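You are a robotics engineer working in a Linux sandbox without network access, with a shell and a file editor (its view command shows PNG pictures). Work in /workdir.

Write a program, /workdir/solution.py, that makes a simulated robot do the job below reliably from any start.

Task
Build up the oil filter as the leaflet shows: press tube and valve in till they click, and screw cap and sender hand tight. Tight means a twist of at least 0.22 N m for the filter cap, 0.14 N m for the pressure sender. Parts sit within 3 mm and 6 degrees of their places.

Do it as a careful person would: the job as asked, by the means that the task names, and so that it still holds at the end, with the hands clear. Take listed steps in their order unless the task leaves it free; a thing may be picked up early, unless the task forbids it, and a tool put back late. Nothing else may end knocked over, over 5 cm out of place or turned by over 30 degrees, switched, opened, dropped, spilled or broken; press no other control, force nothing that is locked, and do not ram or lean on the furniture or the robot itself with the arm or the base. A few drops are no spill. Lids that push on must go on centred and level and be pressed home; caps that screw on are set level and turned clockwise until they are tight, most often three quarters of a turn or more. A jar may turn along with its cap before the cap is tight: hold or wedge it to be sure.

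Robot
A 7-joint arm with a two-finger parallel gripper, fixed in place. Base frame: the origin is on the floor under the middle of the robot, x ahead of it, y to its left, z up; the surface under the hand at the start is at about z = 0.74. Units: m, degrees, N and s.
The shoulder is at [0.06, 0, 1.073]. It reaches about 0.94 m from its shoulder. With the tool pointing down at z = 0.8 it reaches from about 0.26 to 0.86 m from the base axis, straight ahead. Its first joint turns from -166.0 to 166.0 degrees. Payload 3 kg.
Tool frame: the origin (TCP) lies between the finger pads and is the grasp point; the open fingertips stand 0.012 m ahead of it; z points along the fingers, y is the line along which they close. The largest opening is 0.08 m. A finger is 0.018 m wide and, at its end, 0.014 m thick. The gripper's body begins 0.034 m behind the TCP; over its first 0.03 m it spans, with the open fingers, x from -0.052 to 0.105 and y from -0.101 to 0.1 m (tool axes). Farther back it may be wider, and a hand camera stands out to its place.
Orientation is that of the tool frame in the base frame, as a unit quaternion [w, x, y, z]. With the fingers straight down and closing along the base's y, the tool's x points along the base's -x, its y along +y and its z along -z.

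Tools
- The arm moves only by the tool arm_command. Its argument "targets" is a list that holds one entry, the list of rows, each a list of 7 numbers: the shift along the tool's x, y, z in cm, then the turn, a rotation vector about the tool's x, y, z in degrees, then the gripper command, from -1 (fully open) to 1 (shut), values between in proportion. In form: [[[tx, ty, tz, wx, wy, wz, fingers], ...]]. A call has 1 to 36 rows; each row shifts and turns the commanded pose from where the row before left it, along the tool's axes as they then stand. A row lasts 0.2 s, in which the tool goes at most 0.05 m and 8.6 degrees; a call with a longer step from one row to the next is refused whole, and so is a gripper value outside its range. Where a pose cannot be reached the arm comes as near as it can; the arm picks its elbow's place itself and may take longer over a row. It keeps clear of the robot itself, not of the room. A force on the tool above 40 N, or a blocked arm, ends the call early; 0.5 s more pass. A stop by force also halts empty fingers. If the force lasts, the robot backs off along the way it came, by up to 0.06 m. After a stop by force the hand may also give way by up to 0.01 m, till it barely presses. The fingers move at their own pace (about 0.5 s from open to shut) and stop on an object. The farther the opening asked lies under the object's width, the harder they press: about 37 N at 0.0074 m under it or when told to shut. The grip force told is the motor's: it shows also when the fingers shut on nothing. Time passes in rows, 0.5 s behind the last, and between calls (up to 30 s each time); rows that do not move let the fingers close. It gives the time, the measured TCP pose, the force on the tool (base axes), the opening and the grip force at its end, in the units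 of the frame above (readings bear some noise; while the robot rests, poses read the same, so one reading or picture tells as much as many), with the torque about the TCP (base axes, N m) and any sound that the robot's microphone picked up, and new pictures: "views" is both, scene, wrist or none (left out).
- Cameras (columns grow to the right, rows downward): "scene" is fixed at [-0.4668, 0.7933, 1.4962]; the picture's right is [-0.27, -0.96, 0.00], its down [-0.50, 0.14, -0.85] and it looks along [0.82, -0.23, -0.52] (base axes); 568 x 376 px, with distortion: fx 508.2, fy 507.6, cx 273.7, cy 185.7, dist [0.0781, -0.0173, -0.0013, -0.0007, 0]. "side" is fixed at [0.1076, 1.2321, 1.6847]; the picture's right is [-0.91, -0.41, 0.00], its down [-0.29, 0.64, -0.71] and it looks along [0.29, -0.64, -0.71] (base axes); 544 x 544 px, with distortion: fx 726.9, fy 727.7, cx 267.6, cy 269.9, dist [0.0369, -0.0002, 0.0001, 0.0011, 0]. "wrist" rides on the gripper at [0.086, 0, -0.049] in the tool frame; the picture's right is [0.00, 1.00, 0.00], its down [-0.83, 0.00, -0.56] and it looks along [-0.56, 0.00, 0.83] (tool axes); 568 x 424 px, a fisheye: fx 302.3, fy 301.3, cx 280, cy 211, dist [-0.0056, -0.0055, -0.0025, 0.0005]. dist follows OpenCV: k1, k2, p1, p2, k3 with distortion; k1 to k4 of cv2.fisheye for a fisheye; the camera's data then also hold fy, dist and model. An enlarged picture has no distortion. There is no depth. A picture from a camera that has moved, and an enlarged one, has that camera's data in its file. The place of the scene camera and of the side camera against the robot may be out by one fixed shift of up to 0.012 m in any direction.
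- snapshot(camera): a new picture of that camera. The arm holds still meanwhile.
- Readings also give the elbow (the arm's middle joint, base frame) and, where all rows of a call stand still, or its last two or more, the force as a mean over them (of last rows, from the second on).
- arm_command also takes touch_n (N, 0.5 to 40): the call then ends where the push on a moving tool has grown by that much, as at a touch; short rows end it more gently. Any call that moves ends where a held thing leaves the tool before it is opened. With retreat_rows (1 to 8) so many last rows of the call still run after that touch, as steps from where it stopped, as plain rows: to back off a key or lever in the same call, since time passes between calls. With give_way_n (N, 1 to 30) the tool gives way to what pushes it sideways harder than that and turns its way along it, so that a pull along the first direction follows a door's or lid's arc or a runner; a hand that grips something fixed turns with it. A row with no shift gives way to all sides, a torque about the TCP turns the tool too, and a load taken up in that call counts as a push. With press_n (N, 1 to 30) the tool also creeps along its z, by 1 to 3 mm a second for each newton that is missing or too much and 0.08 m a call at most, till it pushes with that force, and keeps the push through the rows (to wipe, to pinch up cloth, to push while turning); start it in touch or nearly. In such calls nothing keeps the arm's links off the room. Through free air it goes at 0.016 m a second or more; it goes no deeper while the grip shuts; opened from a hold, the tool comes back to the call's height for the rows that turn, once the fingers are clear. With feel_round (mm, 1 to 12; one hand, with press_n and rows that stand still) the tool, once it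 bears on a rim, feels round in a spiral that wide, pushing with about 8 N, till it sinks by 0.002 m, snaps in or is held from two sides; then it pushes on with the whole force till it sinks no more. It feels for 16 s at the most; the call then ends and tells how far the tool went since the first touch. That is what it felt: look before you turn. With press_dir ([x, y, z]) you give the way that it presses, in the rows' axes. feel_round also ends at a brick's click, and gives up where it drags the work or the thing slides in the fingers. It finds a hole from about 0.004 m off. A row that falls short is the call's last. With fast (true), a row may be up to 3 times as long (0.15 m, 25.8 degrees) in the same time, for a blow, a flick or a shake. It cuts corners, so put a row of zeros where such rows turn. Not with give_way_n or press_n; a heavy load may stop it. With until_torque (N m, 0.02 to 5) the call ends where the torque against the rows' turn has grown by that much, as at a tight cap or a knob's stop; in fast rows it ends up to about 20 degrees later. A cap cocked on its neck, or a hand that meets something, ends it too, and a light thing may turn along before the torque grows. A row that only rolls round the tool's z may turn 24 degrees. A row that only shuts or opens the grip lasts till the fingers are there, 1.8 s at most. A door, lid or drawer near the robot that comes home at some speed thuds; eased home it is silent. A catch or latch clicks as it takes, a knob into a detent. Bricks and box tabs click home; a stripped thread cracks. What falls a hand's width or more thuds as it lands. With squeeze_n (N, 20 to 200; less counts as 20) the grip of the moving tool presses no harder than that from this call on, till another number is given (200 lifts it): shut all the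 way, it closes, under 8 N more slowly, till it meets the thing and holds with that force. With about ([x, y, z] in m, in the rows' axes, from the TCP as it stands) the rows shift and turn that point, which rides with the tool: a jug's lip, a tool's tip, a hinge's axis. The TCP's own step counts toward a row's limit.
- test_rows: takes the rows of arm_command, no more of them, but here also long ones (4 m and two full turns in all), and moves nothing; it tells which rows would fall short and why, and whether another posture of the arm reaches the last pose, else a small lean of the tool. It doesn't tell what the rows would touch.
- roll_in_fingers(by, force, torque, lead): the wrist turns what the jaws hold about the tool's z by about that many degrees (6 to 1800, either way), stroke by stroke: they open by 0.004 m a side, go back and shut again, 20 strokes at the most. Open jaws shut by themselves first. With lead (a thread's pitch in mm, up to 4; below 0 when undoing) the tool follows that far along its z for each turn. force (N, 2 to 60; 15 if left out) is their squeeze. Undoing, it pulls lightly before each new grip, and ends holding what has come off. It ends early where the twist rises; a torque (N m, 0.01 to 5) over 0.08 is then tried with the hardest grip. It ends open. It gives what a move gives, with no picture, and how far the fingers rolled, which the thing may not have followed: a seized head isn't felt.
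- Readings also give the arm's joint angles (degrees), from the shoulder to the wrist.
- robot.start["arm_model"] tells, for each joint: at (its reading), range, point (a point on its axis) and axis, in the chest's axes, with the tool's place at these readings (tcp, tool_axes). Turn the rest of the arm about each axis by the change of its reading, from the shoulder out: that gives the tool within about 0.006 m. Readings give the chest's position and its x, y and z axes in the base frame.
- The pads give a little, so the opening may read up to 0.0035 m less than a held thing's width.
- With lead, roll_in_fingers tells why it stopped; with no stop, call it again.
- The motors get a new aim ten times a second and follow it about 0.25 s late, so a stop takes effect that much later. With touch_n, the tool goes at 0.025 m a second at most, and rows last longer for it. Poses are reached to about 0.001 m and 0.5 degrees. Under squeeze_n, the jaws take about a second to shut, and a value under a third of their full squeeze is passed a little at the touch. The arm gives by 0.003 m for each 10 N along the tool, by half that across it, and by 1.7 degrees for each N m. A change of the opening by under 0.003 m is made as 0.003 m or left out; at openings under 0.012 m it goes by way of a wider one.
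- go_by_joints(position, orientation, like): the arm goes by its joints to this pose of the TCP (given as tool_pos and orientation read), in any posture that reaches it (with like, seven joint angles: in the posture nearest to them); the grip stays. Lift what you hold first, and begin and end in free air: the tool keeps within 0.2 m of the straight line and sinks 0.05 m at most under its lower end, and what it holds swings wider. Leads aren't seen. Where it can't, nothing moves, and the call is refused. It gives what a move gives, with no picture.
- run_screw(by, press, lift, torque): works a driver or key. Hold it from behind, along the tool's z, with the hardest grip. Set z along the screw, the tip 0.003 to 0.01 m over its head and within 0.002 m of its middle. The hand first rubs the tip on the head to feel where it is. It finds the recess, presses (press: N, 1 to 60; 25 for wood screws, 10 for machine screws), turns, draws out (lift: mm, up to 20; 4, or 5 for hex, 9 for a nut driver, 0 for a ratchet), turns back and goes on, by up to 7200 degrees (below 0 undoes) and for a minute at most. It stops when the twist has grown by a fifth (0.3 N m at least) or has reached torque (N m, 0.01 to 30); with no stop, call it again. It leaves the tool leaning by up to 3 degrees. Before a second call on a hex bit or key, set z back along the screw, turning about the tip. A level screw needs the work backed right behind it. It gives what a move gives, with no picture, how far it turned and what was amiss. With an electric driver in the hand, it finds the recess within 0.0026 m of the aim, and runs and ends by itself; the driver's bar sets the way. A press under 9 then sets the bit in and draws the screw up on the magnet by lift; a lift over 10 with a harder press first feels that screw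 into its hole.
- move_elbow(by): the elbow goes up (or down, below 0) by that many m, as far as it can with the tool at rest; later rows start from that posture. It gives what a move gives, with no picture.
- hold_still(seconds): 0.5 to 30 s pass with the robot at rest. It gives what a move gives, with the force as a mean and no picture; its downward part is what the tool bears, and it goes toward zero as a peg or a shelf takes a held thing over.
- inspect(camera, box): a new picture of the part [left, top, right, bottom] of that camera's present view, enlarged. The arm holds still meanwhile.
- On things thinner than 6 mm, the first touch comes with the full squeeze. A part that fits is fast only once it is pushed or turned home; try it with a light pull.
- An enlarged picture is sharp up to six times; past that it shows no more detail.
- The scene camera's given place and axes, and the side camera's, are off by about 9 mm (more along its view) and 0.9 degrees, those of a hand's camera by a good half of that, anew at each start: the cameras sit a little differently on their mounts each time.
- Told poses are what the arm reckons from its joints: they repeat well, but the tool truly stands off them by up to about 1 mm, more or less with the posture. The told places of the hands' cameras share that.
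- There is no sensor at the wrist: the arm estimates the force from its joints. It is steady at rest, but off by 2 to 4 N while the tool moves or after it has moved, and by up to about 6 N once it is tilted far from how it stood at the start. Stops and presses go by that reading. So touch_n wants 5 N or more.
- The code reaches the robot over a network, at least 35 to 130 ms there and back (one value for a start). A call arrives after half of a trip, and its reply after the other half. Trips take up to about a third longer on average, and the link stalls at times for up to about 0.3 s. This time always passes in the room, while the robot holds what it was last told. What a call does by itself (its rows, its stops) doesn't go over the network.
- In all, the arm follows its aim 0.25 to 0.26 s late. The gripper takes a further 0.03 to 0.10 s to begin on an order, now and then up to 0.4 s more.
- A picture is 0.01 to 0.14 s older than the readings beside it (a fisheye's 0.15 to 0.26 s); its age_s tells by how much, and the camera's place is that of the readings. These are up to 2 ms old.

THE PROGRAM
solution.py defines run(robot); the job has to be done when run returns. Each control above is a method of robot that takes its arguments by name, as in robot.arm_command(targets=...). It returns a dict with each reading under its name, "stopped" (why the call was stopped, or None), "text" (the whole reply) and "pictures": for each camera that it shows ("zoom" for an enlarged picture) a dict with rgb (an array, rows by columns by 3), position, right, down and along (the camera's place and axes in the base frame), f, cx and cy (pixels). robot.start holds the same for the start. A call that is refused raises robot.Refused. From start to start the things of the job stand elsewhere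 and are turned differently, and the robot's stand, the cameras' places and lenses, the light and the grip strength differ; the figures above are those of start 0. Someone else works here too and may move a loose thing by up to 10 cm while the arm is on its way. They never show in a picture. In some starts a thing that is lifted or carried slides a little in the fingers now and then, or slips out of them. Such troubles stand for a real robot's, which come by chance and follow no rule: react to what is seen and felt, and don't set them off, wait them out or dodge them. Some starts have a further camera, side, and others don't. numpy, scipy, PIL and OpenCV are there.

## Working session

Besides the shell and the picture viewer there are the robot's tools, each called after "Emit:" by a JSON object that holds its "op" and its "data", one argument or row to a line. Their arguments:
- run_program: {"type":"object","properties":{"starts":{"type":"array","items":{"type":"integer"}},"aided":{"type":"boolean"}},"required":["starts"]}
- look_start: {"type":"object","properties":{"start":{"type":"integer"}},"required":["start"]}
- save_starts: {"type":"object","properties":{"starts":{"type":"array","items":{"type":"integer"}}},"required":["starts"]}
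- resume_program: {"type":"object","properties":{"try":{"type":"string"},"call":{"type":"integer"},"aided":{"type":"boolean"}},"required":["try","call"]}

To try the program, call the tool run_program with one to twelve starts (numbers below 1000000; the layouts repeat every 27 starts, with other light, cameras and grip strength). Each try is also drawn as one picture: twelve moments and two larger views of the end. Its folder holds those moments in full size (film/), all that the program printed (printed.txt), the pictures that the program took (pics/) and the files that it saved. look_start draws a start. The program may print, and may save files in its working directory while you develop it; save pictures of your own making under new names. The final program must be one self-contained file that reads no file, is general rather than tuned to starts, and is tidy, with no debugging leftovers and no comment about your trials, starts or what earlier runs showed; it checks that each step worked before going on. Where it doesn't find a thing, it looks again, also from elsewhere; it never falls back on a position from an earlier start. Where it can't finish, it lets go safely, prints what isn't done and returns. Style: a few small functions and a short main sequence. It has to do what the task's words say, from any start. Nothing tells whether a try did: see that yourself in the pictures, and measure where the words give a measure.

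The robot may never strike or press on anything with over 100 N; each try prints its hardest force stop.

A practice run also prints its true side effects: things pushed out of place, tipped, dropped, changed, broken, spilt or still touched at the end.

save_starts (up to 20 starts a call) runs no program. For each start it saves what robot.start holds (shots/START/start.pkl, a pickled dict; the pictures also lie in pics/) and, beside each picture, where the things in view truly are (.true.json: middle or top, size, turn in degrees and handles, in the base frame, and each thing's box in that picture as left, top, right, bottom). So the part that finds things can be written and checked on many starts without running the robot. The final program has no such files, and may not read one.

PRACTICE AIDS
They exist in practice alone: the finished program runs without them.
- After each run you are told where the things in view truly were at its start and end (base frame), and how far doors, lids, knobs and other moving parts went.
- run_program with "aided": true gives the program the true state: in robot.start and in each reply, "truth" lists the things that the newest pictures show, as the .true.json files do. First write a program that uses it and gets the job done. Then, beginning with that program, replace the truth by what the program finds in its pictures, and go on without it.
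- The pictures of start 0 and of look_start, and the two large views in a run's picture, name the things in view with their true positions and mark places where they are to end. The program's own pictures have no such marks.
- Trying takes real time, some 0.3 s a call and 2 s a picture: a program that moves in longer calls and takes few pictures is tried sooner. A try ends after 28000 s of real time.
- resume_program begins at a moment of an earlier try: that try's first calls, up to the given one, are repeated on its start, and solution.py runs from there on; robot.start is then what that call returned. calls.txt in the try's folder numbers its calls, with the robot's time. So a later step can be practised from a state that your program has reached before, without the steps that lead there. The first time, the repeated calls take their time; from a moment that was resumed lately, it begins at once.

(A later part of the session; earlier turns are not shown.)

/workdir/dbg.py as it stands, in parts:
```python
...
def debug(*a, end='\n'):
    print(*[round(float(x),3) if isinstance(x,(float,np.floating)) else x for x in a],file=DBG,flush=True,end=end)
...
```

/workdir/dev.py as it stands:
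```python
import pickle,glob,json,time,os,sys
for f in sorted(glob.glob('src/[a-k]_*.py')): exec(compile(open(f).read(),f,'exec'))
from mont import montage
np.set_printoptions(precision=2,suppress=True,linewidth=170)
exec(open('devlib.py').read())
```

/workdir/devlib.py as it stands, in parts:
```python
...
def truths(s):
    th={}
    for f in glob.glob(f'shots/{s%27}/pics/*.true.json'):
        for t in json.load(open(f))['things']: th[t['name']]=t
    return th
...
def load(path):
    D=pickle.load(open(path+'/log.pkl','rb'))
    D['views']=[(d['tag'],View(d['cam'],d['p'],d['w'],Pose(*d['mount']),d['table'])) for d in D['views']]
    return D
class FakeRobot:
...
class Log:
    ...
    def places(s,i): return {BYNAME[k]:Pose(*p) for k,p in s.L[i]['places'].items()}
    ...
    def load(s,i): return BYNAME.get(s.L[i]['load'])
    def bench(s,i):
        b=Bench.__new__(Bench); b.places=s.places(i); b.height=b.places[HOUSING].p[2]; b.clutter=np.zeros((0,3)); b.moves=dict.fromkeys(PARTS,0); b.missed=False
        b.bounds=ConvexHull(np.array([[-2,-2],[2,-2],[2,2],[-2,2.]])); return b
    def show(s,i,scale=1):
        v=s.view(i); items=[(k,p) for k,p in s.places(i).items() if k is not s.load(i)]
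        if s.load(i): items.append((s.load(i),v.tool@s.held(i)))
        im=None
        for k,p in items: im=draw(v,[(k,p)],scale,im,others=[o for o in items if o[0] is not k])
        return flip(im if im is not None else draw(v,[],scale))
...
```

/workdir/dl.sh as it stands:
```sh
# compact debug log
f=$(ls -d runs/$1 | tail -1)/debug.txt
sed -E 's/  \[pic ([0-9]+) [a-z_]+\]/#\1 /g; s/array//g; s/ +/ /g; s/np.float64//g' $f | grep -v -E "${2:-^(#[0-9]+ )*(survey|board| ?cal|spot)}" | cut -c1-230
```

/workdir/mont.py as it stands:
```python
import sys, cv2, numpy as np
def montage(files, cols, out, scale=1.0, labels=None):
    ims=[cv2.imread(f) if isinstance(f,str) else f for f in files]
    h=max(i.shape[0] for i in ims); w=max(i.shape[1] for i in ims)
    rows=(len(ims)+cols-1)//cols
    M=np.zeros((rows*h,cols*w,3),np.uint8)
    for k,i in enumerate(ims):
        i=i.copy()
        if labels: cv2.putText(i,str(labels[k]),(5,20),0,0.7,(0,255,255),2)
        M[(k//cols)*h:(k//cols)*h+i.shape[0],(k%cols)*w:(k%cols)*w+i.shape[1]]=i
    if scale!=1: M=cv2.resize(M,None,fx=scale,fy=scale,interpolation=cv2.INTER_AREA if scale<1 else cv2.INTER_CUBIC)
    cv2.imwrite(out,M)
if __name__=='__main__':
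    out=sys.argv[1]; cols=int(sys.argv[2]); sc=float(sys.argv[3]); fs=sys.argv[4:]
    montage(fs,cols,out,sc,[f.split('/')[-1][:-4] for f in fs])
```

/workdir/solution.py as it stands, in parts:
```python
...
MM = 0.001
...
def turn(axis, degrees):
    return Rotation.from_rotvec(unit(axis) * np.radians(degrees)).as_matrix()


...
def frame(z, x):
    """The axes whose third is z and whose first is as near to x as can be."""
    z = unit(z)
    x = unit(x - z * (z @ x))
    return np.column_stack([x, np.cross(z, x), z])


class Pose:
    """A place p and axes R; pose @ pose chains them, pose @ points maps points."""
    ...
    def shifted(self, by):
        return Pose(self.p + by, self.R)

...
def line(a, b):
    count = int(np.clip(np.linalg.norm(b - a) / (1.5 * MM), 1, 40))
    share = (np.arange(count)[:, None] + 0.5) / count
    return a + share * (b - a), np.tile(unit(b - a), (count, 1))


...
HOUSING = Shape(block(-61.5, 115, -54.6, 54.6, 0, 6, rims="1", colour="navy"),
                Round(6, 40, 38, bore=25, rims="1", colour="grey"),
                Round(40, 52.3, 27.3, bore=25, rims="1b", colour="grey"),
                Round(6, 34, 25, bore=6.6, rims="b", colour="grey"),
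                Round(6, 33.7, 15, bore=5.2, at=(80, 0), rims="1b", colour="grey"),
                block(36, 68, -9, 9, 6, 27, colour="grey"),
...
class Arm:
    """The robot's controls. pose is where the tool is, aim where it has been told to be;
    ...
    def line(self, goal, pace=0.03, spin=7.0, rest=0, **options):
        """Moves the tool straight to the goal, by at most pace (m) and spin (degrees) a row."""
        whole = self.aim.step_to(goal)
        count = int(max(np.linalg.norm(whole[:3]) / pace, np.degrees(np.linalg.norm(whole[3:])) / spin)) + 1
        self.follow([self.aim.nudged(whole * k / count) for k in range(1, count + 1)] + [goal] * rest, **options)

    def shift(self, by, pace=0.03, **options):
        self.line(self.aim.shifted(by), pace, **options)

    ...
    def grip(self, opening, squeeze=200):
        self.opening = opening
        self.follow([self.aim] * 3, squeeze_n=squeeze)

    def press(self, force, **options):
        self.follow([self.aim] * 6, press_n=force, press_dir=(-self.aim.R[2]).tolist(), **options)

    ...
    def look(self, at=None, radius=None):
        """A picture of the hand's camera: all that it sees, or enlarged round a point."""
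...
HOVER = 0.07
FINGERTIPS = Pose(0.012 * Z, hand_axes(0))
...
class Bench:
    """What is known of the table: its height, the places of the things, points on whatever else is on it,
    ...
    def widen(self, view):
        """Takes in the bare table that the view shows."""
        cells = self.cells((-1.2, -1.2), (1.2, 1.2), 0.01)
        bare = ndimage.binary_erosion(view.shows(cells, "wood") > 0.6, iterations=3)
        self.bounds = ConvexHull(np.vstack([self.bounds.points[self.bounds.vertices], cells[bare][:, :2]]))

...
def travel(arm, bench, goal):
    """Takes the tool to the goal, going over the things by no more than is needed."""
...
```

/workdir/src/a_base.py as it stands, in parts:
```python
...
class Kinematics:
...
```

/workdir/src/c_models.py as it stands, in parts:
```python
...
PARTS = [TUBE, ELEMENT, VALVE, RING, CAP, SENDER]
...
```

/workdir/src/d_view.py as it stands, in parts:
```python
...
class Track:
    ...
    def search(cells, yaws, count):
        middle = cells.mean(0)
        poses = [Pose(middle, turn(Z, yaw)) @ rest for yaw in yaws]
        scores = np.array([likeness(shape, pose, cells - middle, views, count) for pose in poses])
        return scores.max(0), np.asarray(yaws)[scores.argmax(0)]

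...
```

```bash
cd /workdir && sh dl.sh 037_start1 | awk '/===== pressure/{c++} c>=1 && c<=2' | cut -c1-200; echo; sh dl.sh 037_start1 | grep -B6 -A1 "did not close"| cut -c1-200; echo; sh dl.sh 037_start9 | awk '/===== pressure/{c++} c>=1 && c<=2' | cut -c1-200
```

```text
===== pressure sender None False t 2095.174
#89 #90 measure pressure sender (0.8, 0.92, 96) (0.52, 0.36, 96) [417.38 294.72 752.31] ERR [ 0.4 -0.3 1.3] tilt 96.4/96
plan 0.221 (35.54300305909216, 18.40315914466683, -103.20922998650961, 78.0)
#91 hover 1.0 [-0.62 -0.47 0. ] ERR [-0.2 -0.8 1.3] tilt 96.4/96
grip 0.021 [ 0.36 0.07 -0.3 ] [-1.3 -0.2 2.3]
#92 load 0.9 tool mm [ 1.82 -0.77 -0.49] deg [-0.33 0.62] housing 0.857 [-0.33 -1.3 ] ERR [-0.7 -1.5 2.6] tilt 0.7/0
#93 load 0.877 tool mm [-0.25 0.09 0.12] deg [59.03 -0.09] housing 0.853 [-0.19 -1.35] ERR [-0.8 -1.3 1.6] tilt 0.1/0
lowered 32.896 [ 1.3 -1.8 0.4] False
 STOP stopped in row 6: it sank and bears again, or is held from two sides; the commanded pose is now the measured o t 863.1 [ 2.1 -1.2 0.1]
felt 32.804 [ 2.1 -1.2 0.1] stopped in row 6: it sank and bears again, or is held from two sides; the commanded pose is now the measured one [0.53 0.39 0.81]
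TROUBLE it did not go in stopped in row 6: it sank and bears again, or is held from two sides; the commanded pose is now the measured one
#94 #95 seat pressure sender 0.227 -0.0 [-2.07 0.14 -1.27] 3.323 ERR [130.8 139.4 38.9] tilt 3.3/96
===== pressure sender None False t 2228.833
#99 #100 measure pressure sender (0.84, 0.81, 96) (0.74, 0.72, 93) [400.11 259.67 753.67] ERR [-0.9 -0.3 2.7] tilt 95.7/96
plan 0.0 None
TROUBLE the hand cannot get at it None
#101 #102 seat pressure sender 0.201 -0.0 [-1.91 -0.17 -1.5 ] 1.995 ERR [131. 139.1 38.7] tilt 2.0/96

#31 #32 seat filter element 0.75 0.676 [ 0.34 0.96 -0.9 ] 0.49 ERR [ 0.6 -0.3 0.8] tilt 0.5/0
===== bypass valve None False t 832.011
#36 #37 measure pressure sender (0.83, 0.8, 96) (0.58, 0.36, 97) [782.77 241.24 752.44] ERR [-0.2 -0.8 1.4] tilt 95.5/96
aside pressure sender 180 0.852
#38 hover 0.989 [ 1.17 -0.09 0. ] ERR [ 0.9 -0.9 1.4] tilt 95.5/96
grip 0.0 [ 0.21 -0.11 0.5 ] [-0.9 -0.5 3.5]
TROUBLE the fingers did not close on it None
#39 #40 seat bypass valve 0.349 0.06 [ 0.34 0.68 -0.89] 1.479 ERR [-40.4 -96.5 91.3] tilt 1.5/0

===== pressure sender None False t 1885.801
#88 #89 measure pressure sender (0.79, 0.93, 96) (0.53, 0.42, 95) [243.38 532.32 754.55] ERR [ 0.4 -0.7 3.6] tilt 96.2/96
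plan 0.599 (64.31731473348896, 18.213332140392755, -78.92748961261289, 78.0)
#90 hover 0.898 [-1.58 -2.92 0. ] ERR [-1.2 -3.6 3.6] tilt 96.2/96
grip 0.018 [-0.36 0.09 -0.07] [ 0.8 -0.4 0.7]
#91 load 0.774 tool mm [ 5.36 -0.07 5.19] deg [13.89 7.92] housing 0.583 [-0.09 -1.49] ERR [-0.2 -2.2 7.7] tilt 8.1/1
#92 load 0.76 tool mm [ 0.56 -0.21 0.03] deg [2.14 0.71] housing 0.662 [ 0.13 -1.35] ERR [-0.9 -0.9 8.4] tilt 1.0/8
lowered 40.243 [ 1.6 -1.2 2.6] False
felt 36.247 [-1.1 -3.9 10.1] None [0.5 0.42 0.81]
TROUBLE it did not go in None
#93 #94 seat pressure sender 0.231 -0.0 [-2.26 -0.31 -0.15] 1.667 ERR [ 250.6 -107.4 40.3] tilt 1.7/96
===== pressure sender None False t 2056.751
#98 #99 measure pressure sender (0.8, 0.93, 96) (0.49, 0.36, 96) [245.18 540.44 753.53] ERR [ 0.2 -0.6 2.5] tilt 96.5/96
plan 0.599 (64.36297857795935, 18.46459422380735, -78.92748961261289, 78.0)
#100 hover 0.994 [-1.27 -0.49 0. ] ERR [-1.1 -1.1 2.5] tilt 96.5/96
grip 0.018 [ 0.55 -0.03 -0.01] [-0.2 0.4 1.5]
#101 load 0.942 tool mm [ 0.19 -0.89 1.79] deg [4.48 0.65] housing 0.615 [-0.04 -1.41] ERR [ 0.3 -1.3 1.6] tilt 0.9/0
#102 load 0.903 tool mm [-0.4 0.03 0.13] deg [ 0.29 -0.17] housing 0.66 [ 0.24 -1.38] ERR [-0.1 -1.6 1.7] tilt 0.1/1
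lowered 31.751 [ 0.5 -2.2 3.1] False
released [-0.2 -2.5 1.5] [-0.9 0. 0.9]
#103 #104 seat pressure sender 0.943 0.741 [0.36 0.26 5.69] 0.271 ERR [ 0.3 -0.8 1.2] tilt 0.3/0
```

```bash
cd /workdir && sh dl.sh 037_start0 | awk '/===== filter cap/{c++} c>=2' | cut -c1-170
```

```text
===== filter cap 0.007 False t 1130.68
stroke [264] 35 -44.868
 stroke 272 5.219 0.066 [1.8 0.6 1.5] -0.16 
 stroke 272 2.952 0.066 [0.9 0.6 1.4] -0.22 
 stroke 272 0.686 0.066 [ 2. -0.1 -0.1] -0.08 
 STOP stopped in row 35: the torque grew by the amount asked; the commanded pose is now the measured one t 481.5 [ 0.9 -1.7 0.4]
 stroke 264 -1.514 0.066 [ 0.9 -1.7 0.4] -0.55 stopped in row 35: the torque grew by the amount a
 creep 0.76 0.066 [ 0.5 0.2 -0.2]
 stroke 0 -1.514 0.066 [ 0.5 0.2 -0.2] 0.72 
 twist 0.73
#58 #59 seat filter cap 0.845 0.587 [ 0.5 0.13 -1.48] 0.31 ERR [0.1 0.5 0.9] tilt 0.3/0
===== pressure sender None False t 1347.137
#63 #64 measure pressure sender (0.81, 0.96, 96) (0.55, 0.35, 96) [635.41 238.78 751.31] ERR [ 0.4 -0.2 0.3] tilt 96.2/96
plan 0.341 (88.34627565895427, 18.200767447213064, -98.88232514062223, 78.0)
#65 hover 1.0 [0.1 0.63 0. ] ERR [0.5 0.4 0.3] tilt 96.2/96
grip 0.021 [-0.09 0.38 -0.04] [2.1 1.4 1.1]
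#66 load 0.881 tool mm [ 0.82 -0.67 -1.7 ] deg [ 0.18 -0.41] housing 0.891 [-0.74 -1.47] ERR [-0.7 -0.8 0.5] tilt 0.4/0
#67 load 0.94 tool mm [ 0.3 -0.12 -0.09] deg [0.22 0.1 ] housing 0.69 [-0.62 -1.59] ERR [-1.8 -1.1 1.3] tilt 0.3/0
lowered 30.404 [ 2.1 -0.4 2.9] False
released [ 2.4 -0.3 2.1] [0. 0. 0.]
#68 #69 seat pressure sender 0.933 0.747 [-0.07 -0.04 5.64] 0.249 ERR [-0.8 -0.1 1. ] tilt 0.2/0
===== pressure sender 0.006 False t 1479.186
stroke [16] 16 -44.868
 stroke 120 5.109 0.026 [ 0.5 -1.3 1.6] 0.01 
 stroke 120 4.575 0.026 [ 3.3 -0.3 -0.1] -0.03 
 stroke 120 4.042 0.026 [ 1.8 -1.3 1.9] -0.01 
 stroke 120 3.509 0.026 [ 0.4 -0.9 0.5] 0.03 
 stroke 120 2.975 0.026 [0.5 0.1 0.5] -0.02 
 stroke 120 2.442 0.026 [5. 0.4 2. ] 0.17 
 stroke 120 1.909 0.026 [ 1.8 -0.9 0.6] -0.04 
 stroke 120 1.375 0.026 [0. 0.2 0.7] -0.01 
 stroke 120 0.842 0.026 [ 2.4 -0.7 1.2] 0.06 
 stroke 120 0.309 0.023 [ 1.4 -1.5 1.1] 0.11 
 stroke 120 -0.225 0.023 [2. 0.9 3. ] 0.11 
 stroke 120 -0.758 0.023 [5. 0.1 0.7] 0.11 
 STOP stopped in row 5: the torque grew by the amount asked; the commanded pose is now the measured one t 704.3 [2.6 0.5 1.1]
 stroke 24 -0.865 0.023 [2.6 0.5 1.1] -0.19 stopped in row 5: the torque grew by the amount as
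 creep 0.2 0.026 [3.7 1.6 0.4]
 creep 0.22 0.026 [7. 3.9 0.8]
 creep 0.21 0.025 [6.9 3.9 0.2]
 creep 0.07 0.025 [6.1 3.8 1.3]
 creep -0.02 0.025 [7.9 2.8 1.5]
 creep -0.15 0.024 [9. 1.9 1.1]
 creep -0.22 0.024 [10.1 1.6 1.8]
 creep -0.15 0.024 [9.1 2.3 2. ]
 creep -0.07 0.023 [9.2 2. 1.2]
 creep 0.08 0.023 [8.3 2.6 1.9]
 creep 0.11 0.023 [8.7 2.5 1.7]
 creep 0.16 0.023 [ 6.2 -1. 4.5]
 creep 0.2 0.023 [ 6.3 -0.5 4.2]
 creep 0.46 0.023 [ 6.6 -0.6 4.4]
 stroke 24 -0.971 0.023 [ 6.6 -0.6 4.4] 0.34 
 twist 0.36
#70 #71 seat pressure sender 0.947 0.763 [-0.05 -0.53 -0.13] 0.266 ERR [-0.8 -0.6 1.3] tilt 0.3/0
time 1797.731
```

```bash
cd /workdir && for s in 1 5 8 7 6; do echo "--- $s"; sh dl.sh 037_start$s | grep -E "=====|aside|drag|measure pressure|TROUBLE|STOP|twist" | awk '/===== pressure/{c++} c<=1' | awk '!(/^drag/ && $4<=0.1)' | sed -E 's/\([^)]*\) \([^)]*\)( \([^)]*\))?//; s/None False t//; s/ERR.*//' | cut -c1-110 | head -34; done; grep -h twist runs/037*/debug.txt | tr '\n' ' '
```

```text
--- 1
===== centre tube  71.556
aside filter cap 180 0.94
===== filter element  589.466
===== bypass valve  832.011
#36 #37 measure pressure sender  [782.77 241.24 752.44] 
aside pressure sender 180 0.852
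TROUBLE the fingers did not close on it None
===== bypass valve  975.941
#44 #45 measure pressure sender  [801.68 179.39 751.91] 
aside pressure sender 180 0.85
#50 #51 measure pressure sender  [418.14 295.75 752.56] 
aside pressure sender 180 0.904
===== sealing ring  1441.583
===== filter cap  1604.155
===== filter cap 0.008 False t 1778.219
 STOP stopped in row 33: the torque grew by the amount asked; the commanded pose is now the measured one t 684
 STOP stopped in row 33: the torque grew by the amount asked; the commanded pose is now the measured one t 781
 twist 1.13
===== pressure sender  2095.174
#89 #90 measure pressure sender  [417.38 294.72 752.31] 
 STOP stopped in row 6: it sank and bears again, or is held from two sides; the commanded pose is now the meas
TROUBLE it did not go in stopped in row 6: it sank and bears again, or is held from two sides; the commanded p
--- 5
===== centre tube  73.81
#10 #11 measure pressure sender  [583.86 525.66 753.62] 
aside pressure sender 180 0.059
aside pressure sender 120 0.059
aside pressure sender -120 0.059
drag pressure sender 0.98 [ 0.08 -0.04 -0. ]
#15 #16 measure pressure sender  [661.91 490.08 753.67] 
aside pressure sender 180 0.0
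aside pressure sender 120 0.0
aside pressure sender -120 0.0
drag pressure sender 1.0 [ 0. -0.02 -0. ]
 STOP stopped in row 9: the force on the tool passed its limit at 40 N (the readings are from after the stop);
#20 #21 measure pressure sender  [662.61 477.12 753.5 ] 
aside pressure sender 180 0.0
aside pressure sender 120 0.0
aside pressure sender -120 0.0
drag pressure sender 1.0 [ 0.02 -0.02 -0. ]
aside bypass valve 180 0.401
===== filter element  1144.288
===== bypass valve  1346.187
===== sealing ring  1525.149
===== filter cap  1685.459
===== filter cap 0.008 False t 1839.127
 STOP stopped in row 35: the torque grew by the amount asked; the commanded pose is now the measured one t 759
 twist 0.51
===== pressure sender  2033.345
#84 #85 measure pressure sender  [680.5 462.5 754.06] 
TROUBLE the hand cannot get at it None
--- 8
===== centre tube  75.386
#10 #11 measure pressure sender  [496.37 620.4 752.32] 
aside pressure sender 180 0.0
aside pressure sender 120 0.0
aside pressure sender -120 0.0
drag pressure sender 1.0 [-0.04 0.02 -0. ]
#15 #16 measure pressure sender  [461.96 635.22 752.94] 
aside pressure sender 180 0.073
aside pressure sender 120 0.073
aside pressure sender -120 0.073
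drag pressure sender 1.0 [ 0.04 -0.04 -0. ]
 STOP stopped in row 12: the force on the tool passed its limit at 40 N (the readings are from after the stop)
#20 #21 measure pressure sender  [490.06 606.5 755.19] 
aside pressure sender 180 0.0
aside pressure sender 120 0.0
aside pressure sender -120 0.0
drag pressure sender 1.0 [ 0.02 -0.02 -0. ]
===== filter element  940.073
===== bypass valve  1178.282
===== sealing ring  1411.742
===== filter cap  1576.345
===== filter cap 0.007 False t 1766.894
 STOP stopped in row 35: the torque grew by the amount asked; the commanded pose is now the measured one t 709
 twist 0.53
===== pressure sender  1991.037
#78 #79 measure pressure sender  [510.32 585.48 752.05] 
TROUBLE the hand cannot get at it None
--- 7
===== centre tube  69.311
aside filter cap 180 0.94
#16 #17 measure pressure sender  [668.17 556.21 753.53] 
aside pressure sender 180 0.763
 STOP stopped in row 1: the force on the tool passed its limit at 40 N (the readings are from after the stop);
===== filter element  718.991
TROUBLE it is no longer where it was None
===== filter element  903.443
===== bypass valve  1121.372
===== sealing ring  1298.916
TROUBLE the fingers did not close on it None
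===== sealing ring  1430.079
===== filter cap  1574.515
===== filter cap 0.007 False t 1748.126
 STOP stopped in row 6: the torque grew by the amount asked; the commanded pose is now the measured one t 718.
 STOP stopped in row 25: the torque grew by the amount asked; the commanded pose is now the measured one t 771
 twist 0.77
===== pressure sender  2133.928
#91 #92 measure pressure sender  [354.38 288.15 754.03] 
--- 6
===== centre tube  74.732
#10 #11 measure pressure sender  [428.52 534.2 759.45] 
aside pressure sender 180 0.0
aside pressure sender 120 0.0
aside pressure sender -120 0.0
drag pressure sender 1.0 [-0.04 -0.08 -0. ]
#15 #16 measure pressure sender  [382.24 488.49 753.02] 
aside pressure sender 180 0.601
aside bypass valve 180 0.0
aside bypass valve 120 0.0
aside bypass valve -120 0.0
drag bypass valve 0.763 [ 0.08 0.02 -0. ]
TROUBLE the bypass valve was not found None
===== centre tube  884.538
TROUBLE the bypass valve was not found None
===== centre tube  1037.708
===== filter element  1215.56
===== bypass valve  1392.576
TROUBLE the bypass valve was not found None
===== bypass valve  1477.058
#72 #73 measure pressure sender  [385.27 417.13 752.84] 
aside pressure sender 180 0.856
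TROUBLE the bypass valve was not found None
===== bypass valve  1771.59
TROUBLE the bypass valve was not found None
===== bypass valve  1882.743
TROUBLE the bypass valve was not found None
===== bypass valve  1974.25
TROUBLE the bypass valve was not found None
===== bypass valve  2083.301
TROUBLE the bypass valve was not found None
===== bypass valve  2207.045
TROUBLE the bypass valve was not found None
===== bypass valve  2317.879
 twist 0.73  twist 0.36  twist 1.13  twist 0.79  twist 0.54  twist 0.76  twist 0.46  twist 0.89  twist 0.59  twist 0.62  twist 0.49  twist 0.51  twist 0.77  twist 0.53  twist 0.78  twist 0.53 
```

```bash
cd /workdir && for s in 5 7 8 11; do echo "--- $s"; sh dl.sh 037_start$s | grep -B3 -A2 "passed its limit" | cut -c1-200; t=$(grep -o "passed its limit.* t [0-9.]*" runs/037_start$s/debug.txt | sed 's/.* t //'); awk -v t=$t '{for(i=1;i<=NF;i++) if ($i ~ /^[0-9.]+$/ && i>1) {x=$i; break}} x>t-12 && x<t+3' runs/037_start$s/calls.txt | cut -c1-150; done; head -3 runs/037_start5/calls.txt; ls runs/037_start5 runs/037_start5/film
```

```text
--- 5
aside pressure sender 120 0.0
aside pressure sender -120 0.0
drag pressure sender 1.0 [ 0. -0.02 -0. ]
 STOP stopped in row 9: the force on the tool passed its limit at 40 N (the readings are from after the stop); the c t 170.4 [0.8 0. 3.5]
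#20 #21 measure pressure sender (0.81, 0.92, 96) (0.54, 0.37, 96) [662.61 477.12 753.5 ] ERR [0.6 0.1 2.5] tilt 96.2/96
aside pressure sender 180 0.0
50 163.4 s arm_command
51 165.1 s go_by_joints
52 168.0 s arm_command
53 170.4 s arm_command
54 172.1 s arm_command
--- 7
aside pressure sender 180 0.763
#18 hover 0.929 [ 0.89 -0.02 0. ] ERR [0.1 1.2 2.5] tilt 95.9/96
grip 0.021 [-0.1 -0.03 -0.23] [-0.3 0.5 2.4]
 STOP stopped in row 1: the force on the tool passed its limit at 40 N (the readings are from after the stop); the c t 168.2 [ 0.1 0.1 -0.2]
#22 #23 measure centre tube (0.71, 0.83, 0) (0.36, 0.4, 90) [744.18 381.94 784.53] ERR [-0.8 1.9 1.5] tilt 0.1/0
plan 1.0 (27.17091127972845, 0.0, 43.91787522924021, 0.0)
63 157.5 s arm_command
64 159.1 s arm_command
65 161.5 s go_by_joints
66 163.7 s go_by_joints
67 167.3 s arm_command
68 168.2 s arm_command
69 169.8 s arm_command
--- 8
aside pressure sender 120 0.073
aside pressure sender -120 0.073
drag pressure sender 1.0 [ 0.04 -0.04 -0. ]
 STOP stopped in row 12: the force on the tool passed its limit at 40 N (the readings are from after the stop); the t 163.2 [-0.2 1.9 1.2]
#20 #21 measure pressure sender (0.79, 0.68, 96) (0.53, 0.33, 97) [490.06 606.5 755.19] ERR [0.1 1.5 4.2] tilt 96.3/96
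aside pressure sender 180 0.0
52 153.3 s arm_command
53 155.0 s go_by_joints
54 158.0 s arm_command
55 160.5 s arm_command
56 163.2 s arm_command
57 164.8 s arm_command
--- 11
 stroke 112 -0.135 0.023 [-1.9 2.7 0.8] -0.03 
 stroke 112 -0.633 0.023 [-0.3 3.7 0.3] -0.17 
 stroke 112 -1.13 0.023 [2.9 7.3 1.5] -0.07 
 STOP stopped in row 15: the force on the tool passed its limit at 42 N (the readings are from after the stop); the t 793.4 [0. 6.8 2.7]
 stroke 104 -1.593 0.0 [0. 6.8 2.7] 0.02 stopped in row 15: the force on the tool passed it
 creep -0.02 0.025 [-1.2 3.4 1.6]
356 781.9 s arm_command
357 784.1 s arm_command
358 787.7 s arm_command
359 789.1 s arm_command
360 793.4 s arm_command
361 795.2 s arm_command
1 0.1 s snapshot
2 4.6 s go_by_joints
3 4.6 s snapshot
runs/037_start5:
calls.txt
debug.txt
film
film.png
log.pkl
pics
printed.txt
solution.py

runs/037_start5/film:
00_0s.png
01_27s.png
02_74s.png
03_111s.png
04_182s.png
05_284s.png
06_349s.png
07_452s.png
08_567s.png
09_703s.png
10_878s.png
11_1075s.png
```

```bash
cd /workdir && cat > exp_run.sh <<'E'
# usage: exp_run.sh file  -> solution.py whose main is replaced by the file's
cat src/[a-z]_*.py dbg.py $1 > solution.py
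E
cat > e1.py <<'E'

def main(robot):
    arm = Arm(robot); bench = Bench(arm); bench.widen(arm.look())
    H = Pose([0.4417, 0.4913, 0.74], turn(Z, -45)); bench.places[HOUSING] = H
    for name, p, op in (("table", (0, -100, 0), 0), ("table20", (0, -100, 0), 0.02), ("table60", (0, -110, 0), 0.06), ("boss", (86, 0, 33.7), 0), ("neck", (0, -25, 52.3), 0), ("neck2", (0, 25, 52.3), 0)):
        rim = H @ (np.array(p) * MM)
        tool = Pose(rim, frame(Z, rim)) @ FINGERTIPS
        arm.grip(op, 20)
        travel(arm, bench, tool.shifted(HOVER * Z))
        arm.line(tool.shifted(0.01 * Z), 0.01, touch_n=8)
        arm.line(tool.shifted(-0.01 * Z), 2 * MM, touch_n=7)
        a = arm.pose.p[2]
        arm.press(7)
        print(name, round((a - 0.74) * 1000, 1), round((arm.pose.p[2] - 0.74) * 1000, 1), arm.force)
        arm.shift(HOVER * Z)
E
sh exp_run.sh e1.py
```

```text
(no output)
```

Emit:
{"op": "run_program", "data": {
  "starts": [0],
  "aided": true
}}

```text
start 0: the program ran to its end; ended at 71 s after 37 calls; force stops 0; side effects: none; picture: runs/038_start0/film.png
truly, at the start (base frame, m): filter element middle [0.585, 0.54, 0.771], turned 90.0 degrees; sealing ring middle [0.565, 0.363, 0.766], turned -43.0 degrees; centre tube middle [0.615, 0.452, 0.783], turned -43.0 degrees; bypass valve middle [0.365, 0.392, 0.751], turned -59.0 degrees; filter cap middle [0.366, 0.674, 0.773], turned -95.0 degrees; pressure sender middle [0.635, 0.239, 0.751], turned -2.0 degrees; slim relay middle [0.159, 0.716, 0.763], turned -45.0 degrees; cube relay middle [0.122, 0.753, 0.763], turned -45.0 degrees; cube relay middle [0.199, 0.756, 0.763], turned -45.0 degrees
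truly, at the end (base frame, m): filter element middle [0.585, 0.54, 0.771], turned 90.0 degrees; sealing ring middle [0.565, 0.363, 0.766], turned -43.0 degrees; centre tube middle [0.615, 0.452, 0.783], turned -43.0 degrees; bypass valve middle [0.365, 0.392, 0.751], turned -59.0 degrees; filter cap middle [0.366, 0.674, 0.773], turned -95.0 degrees; pressure sender middle [0.635, 0.239, 0.751], turned -2.0 degrees; parts board middle [0.592, 0.392, 0.752], turned -43.0 degrees; leaflet middle [0.685, 0.706, 0.873], turned -45.0 degrees; cube relay middle [0.199, 0.756, 0.763], turned -45.0 degrees; fuse puller middle [0.238, 0.795, 0.765], turned -45.0 degrees; slim relay middle [0.159, 0.716, 0.763], turned -45.0 degrees; relay carrier middle [0.18, 0.774, 0.748], turned -45.0 degrees; slim relay middle [0.162, 0.793, 0.763], turned -45.0 degrees; cube relay middle [0.202, 0.832, 0.763], turned -45.0 degrees; cube relay middle [0.122, 0.753, 0.763], turned -45.0 degrees
table 12.3 12.3 [ 1.6 -2.2  5.2]
table20 12.2 12.2 [0.7 0.7 6.7]
table60 12.2 12.2 [ 0.2 -2.5  7.6]
boss 46.1 46.1 [-0.3 -0.4  6.9]
neck 66.2 66.2 [ 0.2 -2.   8. ]
neck2 66.2 66.2 [ 0.4 -2.7  6.1]
```

```bash
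cd /workdir && cat > q1.py <<'E'
exec(open('dev.py').read())
ims=[];lab=[]
for s,ii in ((9,(90,91,92)),(0,(66,)),(1,(38,92)),):
    L=Log(f'037_start{s}')
    for i in ii:
        ims.append(L.show(i)); lab.append(f'{s}:{i}')
montage(ims,3,'v/a.png',labels=lab)
E
python q1.py; for s in 3 4 7 10 11; do sh dl.sh 037_start$s | awk '/===== pressure/{c++} c>=1' | grep -E "load|lowered|grip|felt" | cut -c1-170; done
```

```text
grip 0.021 [ 0.26 -0.25 0.23] [ 0.5 1.2 -0.3]
#84 load 0.82 tool mm [ 0.44 -0.02 1.51] deg [1.07 2.68] housing 0.779 [-1.09 -1.91] ERR [-0.1 -0.2 -0.9] tilt 3.0/0
#85 load 0.858 tool mm [ 0.98 -0.03 -0.21] deg [0.38 0.45] housing 0.821 [-1. -1.87] ERR [ 0.3 -0.1 -0.9] tilt 0.4/3
lowered 31.119 [ 0.2 -0.8 2.4] False
grip 0.021 [-0.02 -0.53 0.3 ] [ 0.4 -0.7 0.2]
grip 0.018 [0.19 0.16 0.08] [ 0.4 -0.7 1.1]
#100 load 0.989 tool mm [-1.26 -0.15 2.38] deg [2.6 0. ] housing 0.767 [ 0.9 -1.21] ERR [ 0.6 -0.8 0.8] tilt 0.1/0
#101 load 0.957 tool mm [-0.3 -0.03 0.17] deg [-0.18 -0.02] housing 0.697 [ 1.62 -1.77] ERR [ 1.3 -0.4 0.3] tilt 0.2/0
lowered 29.873 [-2.1 0. 3.5] False
grip 0.018 [ 0.09 0.06 -0.14] [-0.3 -0.4 1.8]
#94 load 0.676 tool mm [-0.12 -0.12 0.21] deg [6.77 0.45] housing 0.37 [-0.4 -2.07] ERR [-1.1 4.4 1.8] tilt 0.5/37
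#95 load 0.634 tool mm [0.17 0.27 0.11] deg [39.85 0.08] housing 0.4 [-2.18 -0.27] ERR [-1. 4.3 1.2] tilt 0.5/38
lowered 30.805 [ 1.5 -3.7 3.3] False
grip 0.021 [-0.2 0.16 -0.11] [0.1 1.4 1.8]
#109 load 0.917 tool mm [ 0.6 -0.03 3.01] deg [-1.78 3.2 ] housing 0.752 [ 0.34 -1.36] ERR [ 0.1 -1. 1.5] tilt 3.4/4
#110 load 0.927 tool mm [-0.2 0.07 0.08] deg [ 0.14 -0.02] housing 0.934 [ 0.69 -1.44] ERR [ 0.3 -1.8 1.2] tilt 0.1/0
lowered 30.595 [-0.5 0.3 2.1] False
grip 0.018 [ 0.04 -0.38 -0.03] [0.2 0.7 0.4]
#72 load 0.916 tool mm [ 1.94 -1.03 -0.43] deg [0.45 0.66] housing 0.918 [-0.3 -0.44] ERR [-0.5 -1.8 4.1] tilt 0.7/1
#73 load 0.906 tool mm [-1.09 0.08 0.32] deg [58.91 -0.21] housing 0.864 [-0.42 -0.53] ERR [-0.7 -1.3 3. ] tilt 0.3/1
lowered 32.188 [0.4 1.6 1.7] False
```

View /workdir/v/a.png

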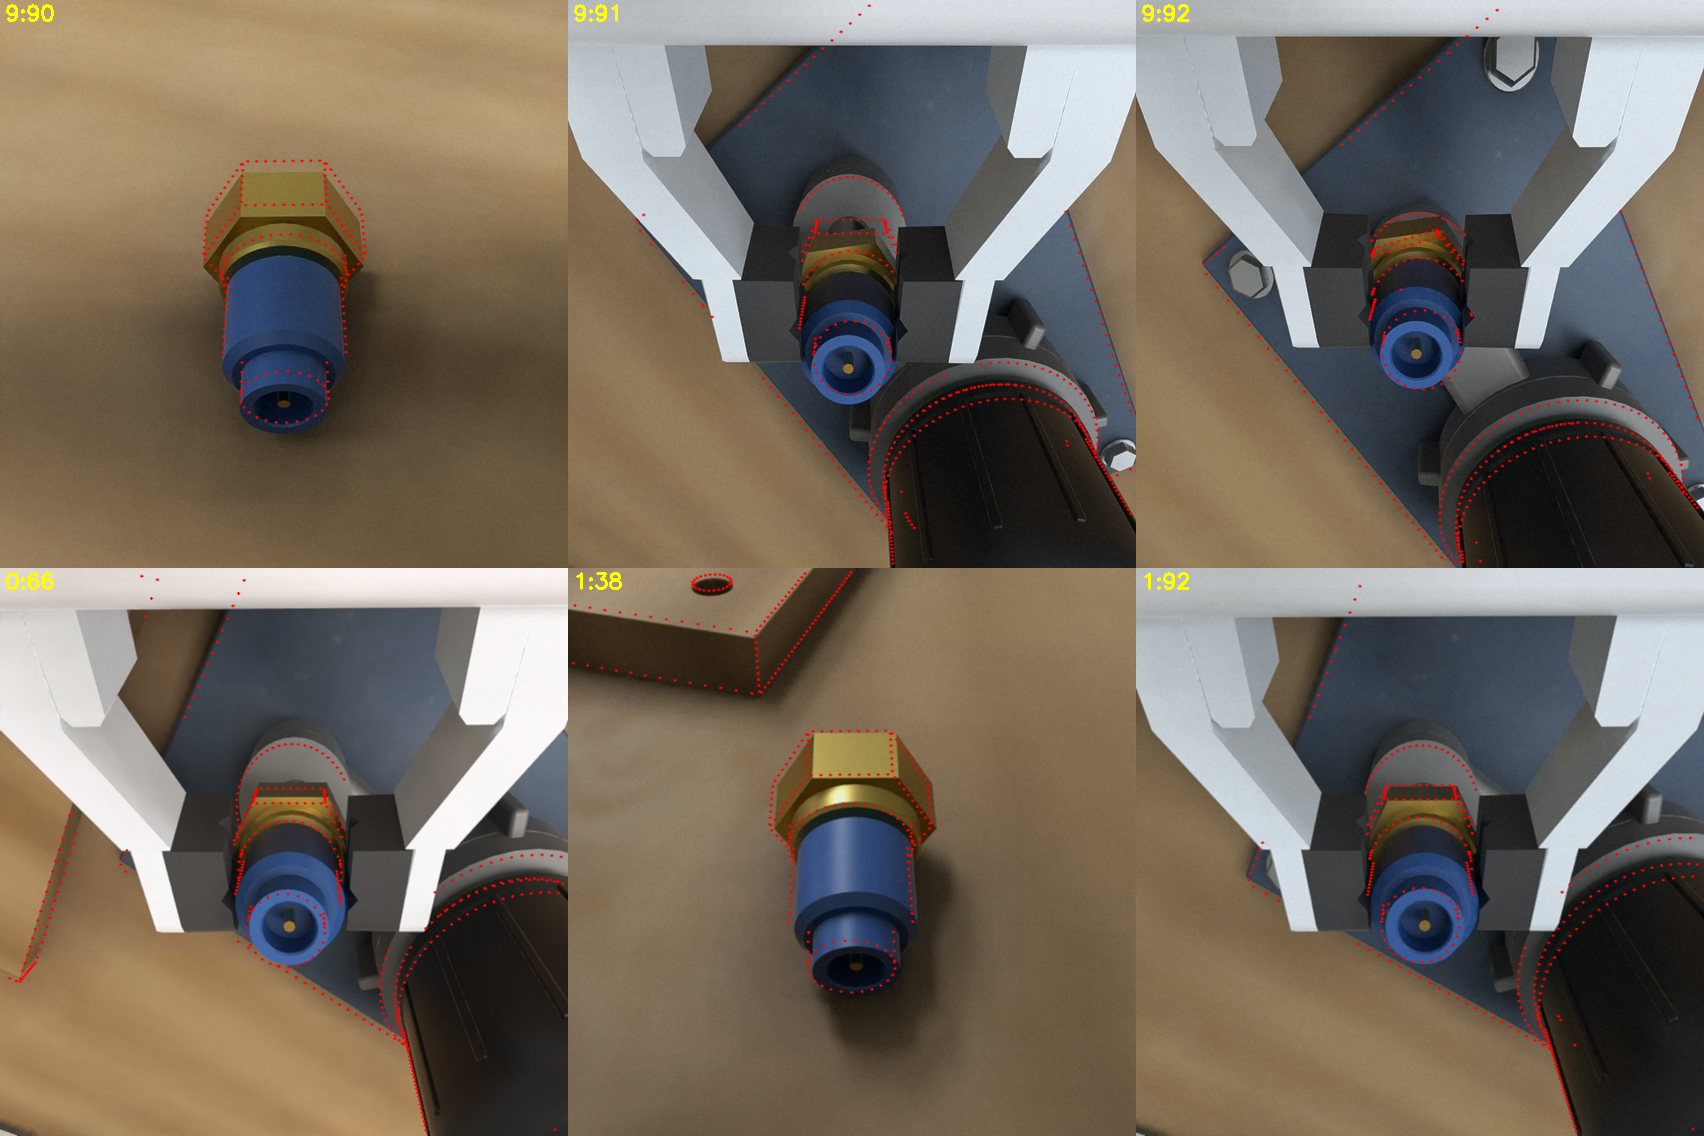

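```bash
cd /workdir && python - <<'E'
import re,glob,numpy as np
for s in range(12):
    for l in open(f'runs/037_start{s}/debug.txt'):
        m=re.match(r'.*===== (\w+ \w+)',l)
        if m: part=m[1]
        m=re.search(r'load ([\d.]+) tool mm \[([^\]]*)\] deg \[([^\]]*)\].*(ERR.*)',l)
        if m:
            d=np.array(m[2].split(),float); r=np.array(m[3].split(),float)
            if np.abs(d).max()>2.8 or abs(r[1])>3: print(s,part,m[1],d,r,m[4])
E
for s in 2 7; do sh dl.sh 037_start$s | awk '/===== seal/{c++} /===== filter cap/{c=9} c>=1 && c<=2' | cut -c1-170; done; for s in 4 9 10; do sh dl.sh 037_start$s | grep -B3 -A1 -E "TROUBLE (it slipped|the arm was)" | cut -c1-150; done
```

```text
3 filter cap 0.687 [ 5.36 -0.82  4.56] [-2.11  3.66] ERR [-0.3 -0.2  3.1] tilt 3.9/0
9 filter cap 0.868 [-7.35 -0.54  2.06] [ 2.95 -2.38] ERR [0.3 0.8 1.5] tilt 2.5/3
9 pressure sender 0.774 [ 5.36 -0.07  5.19] [13.89  7.92] ERR [-0.2 -2.2  7.7] tilt 8.1/1
10 pressure sender 0.917 [ 0.6  -0.03  3.01] [-1.78  3.2 ] ERR [ 0.1 -1.   1.5] tilt 3.4/4
===== sealing ring None False t 999.086
#48 #49 measure sealing ring (0.99, 0.93, 1) [598.37 411.95 767.42] ERR [0.4 1.9 1.4] tilt 0.5/0
plan 0.446 (-45.45455080275468, 0.0, 51.869970567240685, 0.0)
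#50 hover 0.972 [ 0.53 -2.76 0. ] ERR [ 0.9 -0.8 1.4] tilt 0.5/0
grip 0.004 [-0.29 0.37 -0.22] [ 0.6 -0.7 0.3]
#51 load 0.85 tool mm [0.82 0.66 0.25] deg [ 0.1 -0.06] housing 0.853 [0.24 0.42] ERR [-0.4 -0.4 0.8] tilt 0.3/1
#52 load 0.769 tool mm [ 0.12 0.05 -0.16] deg [-0.03 0.49] housing 0.815 [-0.17 0.08] ERR [-0.3 -0.7 1.3] tilt 0.5/1
#53 clings -0.001
#54 #55 seat sealing ring 0.727 0.568 [-0.14 1.78 7.76] 3.117 ERR [-0.7 2.1 2.7] tilt 3.1/11
===== sealing ring 0.008 False t 1149.985
TROUBLE the hand cannot get at it None
#56 #57 seat sealing ring 0.68 0.582 [1.01 1.82 6.7 ] 3.259 ERR [0.4 2.1 1.6] tilt 3.3/11
===== sealing ring None False t 1298.916
#60 #61 measure sealing ring (0.92, 0.78, 1) [680.32 301. 770.43] ERR [-0.7 1. 4.4] tilt 1.3/0
plan 0.427 (-46.13281386528658, 0.0, 43.91787522924021, 0.0)
#62 hover 0.794 [0.31 0.15 0. ] ERR [-0.4 1.2 4.4] tilt 1.3/0
grip 0.0 [0.04 0.26 0.37] [0.9 0.5 1.4]
TROUBLE the fingers did not close on it None
#63 #64 seat sealing ring 0.389 0.001 [0.64 1.93 6.52] 3.04 ERR [-178.8 175.6 24.4] tilt 3.0/0
===== sealing ring None False t 1430.079
#68 #69 measure sealing ring (0.99, 0.94, 0) [691.46 320.7 767.63] ERR [0.5 1.7 1.6] tilt 0.2/0
plan 0.427 (-45.11756290186483, 0.0, 43.91787522924021, 0.0)
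#70 hover 0.956 [-1.14 -1.13 0. ] ERR [-0.7 0.6 1.6] tilt 0.2/0
grip 0.004 [ 0.42 -0.14 0.07] [0. 0.4 1. ]
#71 load 0.806 tool mm [-0.88 0.58 0.64] deg [ 0.85 -1.74] housing 0.792 [ 0.25 -0.21] ERR [0.2 0.7 0.6] tilt 2.2/1
#72 load 0.842 tool mm [ 0.05 -0.01 -0.13] deg [0.21 0.06] housing 0.719 [-0.22 -0.02] ERR [-0.4 0.4 0.8] tilt 0.4/2
#73 clings 0.002
#74 #75 seat sealing ring 0.894 0.583 [ 1.13 0.13 -1.28] 1.217 ERR [-0.3 0.8 0.6] tilt 1.2/0
#71 hover 0.831 [-0.18 -0.89 0. ] ERR [ 0.6 -0. 2. ] tilt 90.0/90
grip 0.067 [ 0.05 0.07 -0.3 ] [-1.1 0.7 0.9]
 STOP stopped in row 5: the held thing left the tool; the commanded pose is now the measured one t 555.3 [-0.1 0.5 -1. ]
TROUBLE it slipped out of the fingers stopped in row 5: the held thing left the tool; the commanded pose is now the measured one
#72 #73 seat filter cap 0.223 0.059 [-2.64 -0.18 1.33] 2.563 ERR [ -58.3 -204.3 60.9] tilt 2.6/90
--
#91 hover 0.989 [-0.51 0.05 0. ] ERR [-0.4 0.3 2.2] tilt 96.4/96
grip 0.021 [-0.02 -0.53 0.3 ] [ 0.4 -0.7 0.2]
 STOP stopped in row 4: the held thing left the tool; the commanded pose is now the measured one t 789.9 [-0.7 -0.7 -1. ]
TROUBLE it slipped out of the fingers stopped in row 4: the held thing left the tool; the commanded pose is now the measured one
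#92 #93 seat pressure sender 0.214 -0.0 [-2.33 2.01 0.32] 0.446 ERR [ 113.8 -300.1 40.9] tilt 0.4/96
#28 hover 0.983 [-1.16 0.18 0. ] ERR [-1.3 0.1 2.2] tilt 0.3/0
grip 0.045 [ 0.44 -0.55 -0.03] [ 0.3 -0.6 0.5]
 STOP stopped in row 5: the held thing left the tool; the commanded pose is now the measured one t 235.5 [ 0.3 0. -1. ]
TROUBLE it slipped out of the fingers None
#29 #30 seat filter element 0.251 -0.018 [ 2.71 -1.46 1.59] 1.074 ERR [ 61.7 -125.3 39.6] tilt 1.1/0
#12 hover 0.752 [-0.03 -0.09 0. ] ERR [0.1 0.4 2.5] tilt 89.3/90
grip 0.066 [-0.03 -0.1 -0.02] [-0.3 0.6 1.8]
 STOP the held thing left the tool; the commanded pose is now the measured one t 101.3 [0. 0.8 0.4]
TROUBLE the arm was stopped on its way: the held thing left the tool; the commanded pose is now the measured one the held thing left the tool; the com
#13 #14 seat centre tube 0.1 -0.047 [-1.27 0.02 2.94] 1.42 ERR [-175. 130.3 25.1] tilt 1.4/0
--
#20 hover 0.947 [-0.13 -0.96 0. ] ERR [0.2 0.1 1.6] tilt 96.1/96
grip 0.018 [-0.26 0.04 0. ] [-0.7 1.7 2. ]
 STOP the held thing left the tool; the commanded pose is now the measured one t 183.1 [-0.7 2.1 0.3]
TROUBLE the arm was stopped on its way: the held thing left the tool; the commanded pose is now the measured one the held thing left the tool; the com
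#21 #22 seat centre tube 0.11 -0.036 [-0.17 -0.2 3.33] 0.378 ERR [-173.9 130.1 25.5] tilt 0.4/0
```

```bash
cd /workdir && cat > q5.py <<'E'
exec(open('dev.py').read())
th=truths(13); print({k:(v['centre'],v['yaw'],v.get('tilt'),v['size']) for k,v in th.items() if 'relay' not in k})
print([ (s,[k.split()[-1] for k in ['leaflet','parts board']+[p.name for p in PARTS] if k not in truths(s)]) for s in range(27)])
d=json.load(open(glob.glob('shots/13/pics/*.true.json')[0])); print(d.keys(), {k:v for k,v in d.items() if k!='things'})
k=Kinematics(FakeRobot(0).start); print(np.degrees(k.low),np.degrees(k.high))
E
python q5.py | cut -c1-1500; ls v/*.pkl v/*.npy 2>/dev/null; grep -l -i "layout" *.py
```

```text
{'filter element': ([0.718, 0.02, 0.771], -179.0, 0, [0.046, 0.046, 0.062]), 'sealing ring': ([0.57, -0.288, 0.766], -64.0, 0, [0.064, 0.064, 0.004]), 'centre tube': ([0.649, -0.223, 0.783], -64.0, 0, [0.018, 0.018, 0.074]), 'bypass valve': ([0.733, -0.294, 0.751], -80.0, 0, [0.022, 0.022, 0.022]), 'filter cap': ([0.673, 0.187, 0.773], -144.0, 90, [0.067, 0.067, 0.093]), 'pressure sender': ([0.505, 0.1, 0.751], 86.0, 96, [0.028, 0.024, 0.049]), 'parts board': ([0.606, -0.27, 0.752], -64.0, 0, [0.09, 0.158, 0.024])}
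[(0, ['leaflet', 'board']), (1, ['leaflet', 'board']), (2, ['leaflet']), (3, ['leaflet', 'board']), (4, ['leaflet']), (5, ['leaflet', 'board']), (6, ['leaflet', 'board']), (7, ['leaflet']), (8, ['leaflet', 'board']), (9, ['leaflet']), (10, ['leaflet', 'board']), (11, ['leaflet', 'board']), (12, ['leaflet', 'board']), (13, ['leaflet']), (14, ['leaflet']), (15, ['leaflet', 'board']), (16, ['leaflet']), (17, ['leaflet']), (18, ['leaflet', 'board']), (19, ['leaflet']), (20, ['leaflet']), (21, ['leaflet', 'board']), (22, ['leaflet']), (23, ['leaflet']), (24, ['leaflet']), (25, ['leaflet', 'board']), (26, ['leaflet'])]
dict_keys(['time_s', 'things']) {'time_s': 0.0}
[-164.  -99. -164.    6. -164.  -33. -209.] [164.  99. 164. 174. 164. 179. 119.]
v/sv0.pkl
v/sv1.pkl
v/sv12.pkl
v/sv18.pkl
v/sv19.pkl
v/sv2.pkl
v/sv22.pkl
v/sv4.pkl
v/sv5.pkl
v/sv6.pkl
v/sv7.pkl
p4.py
```

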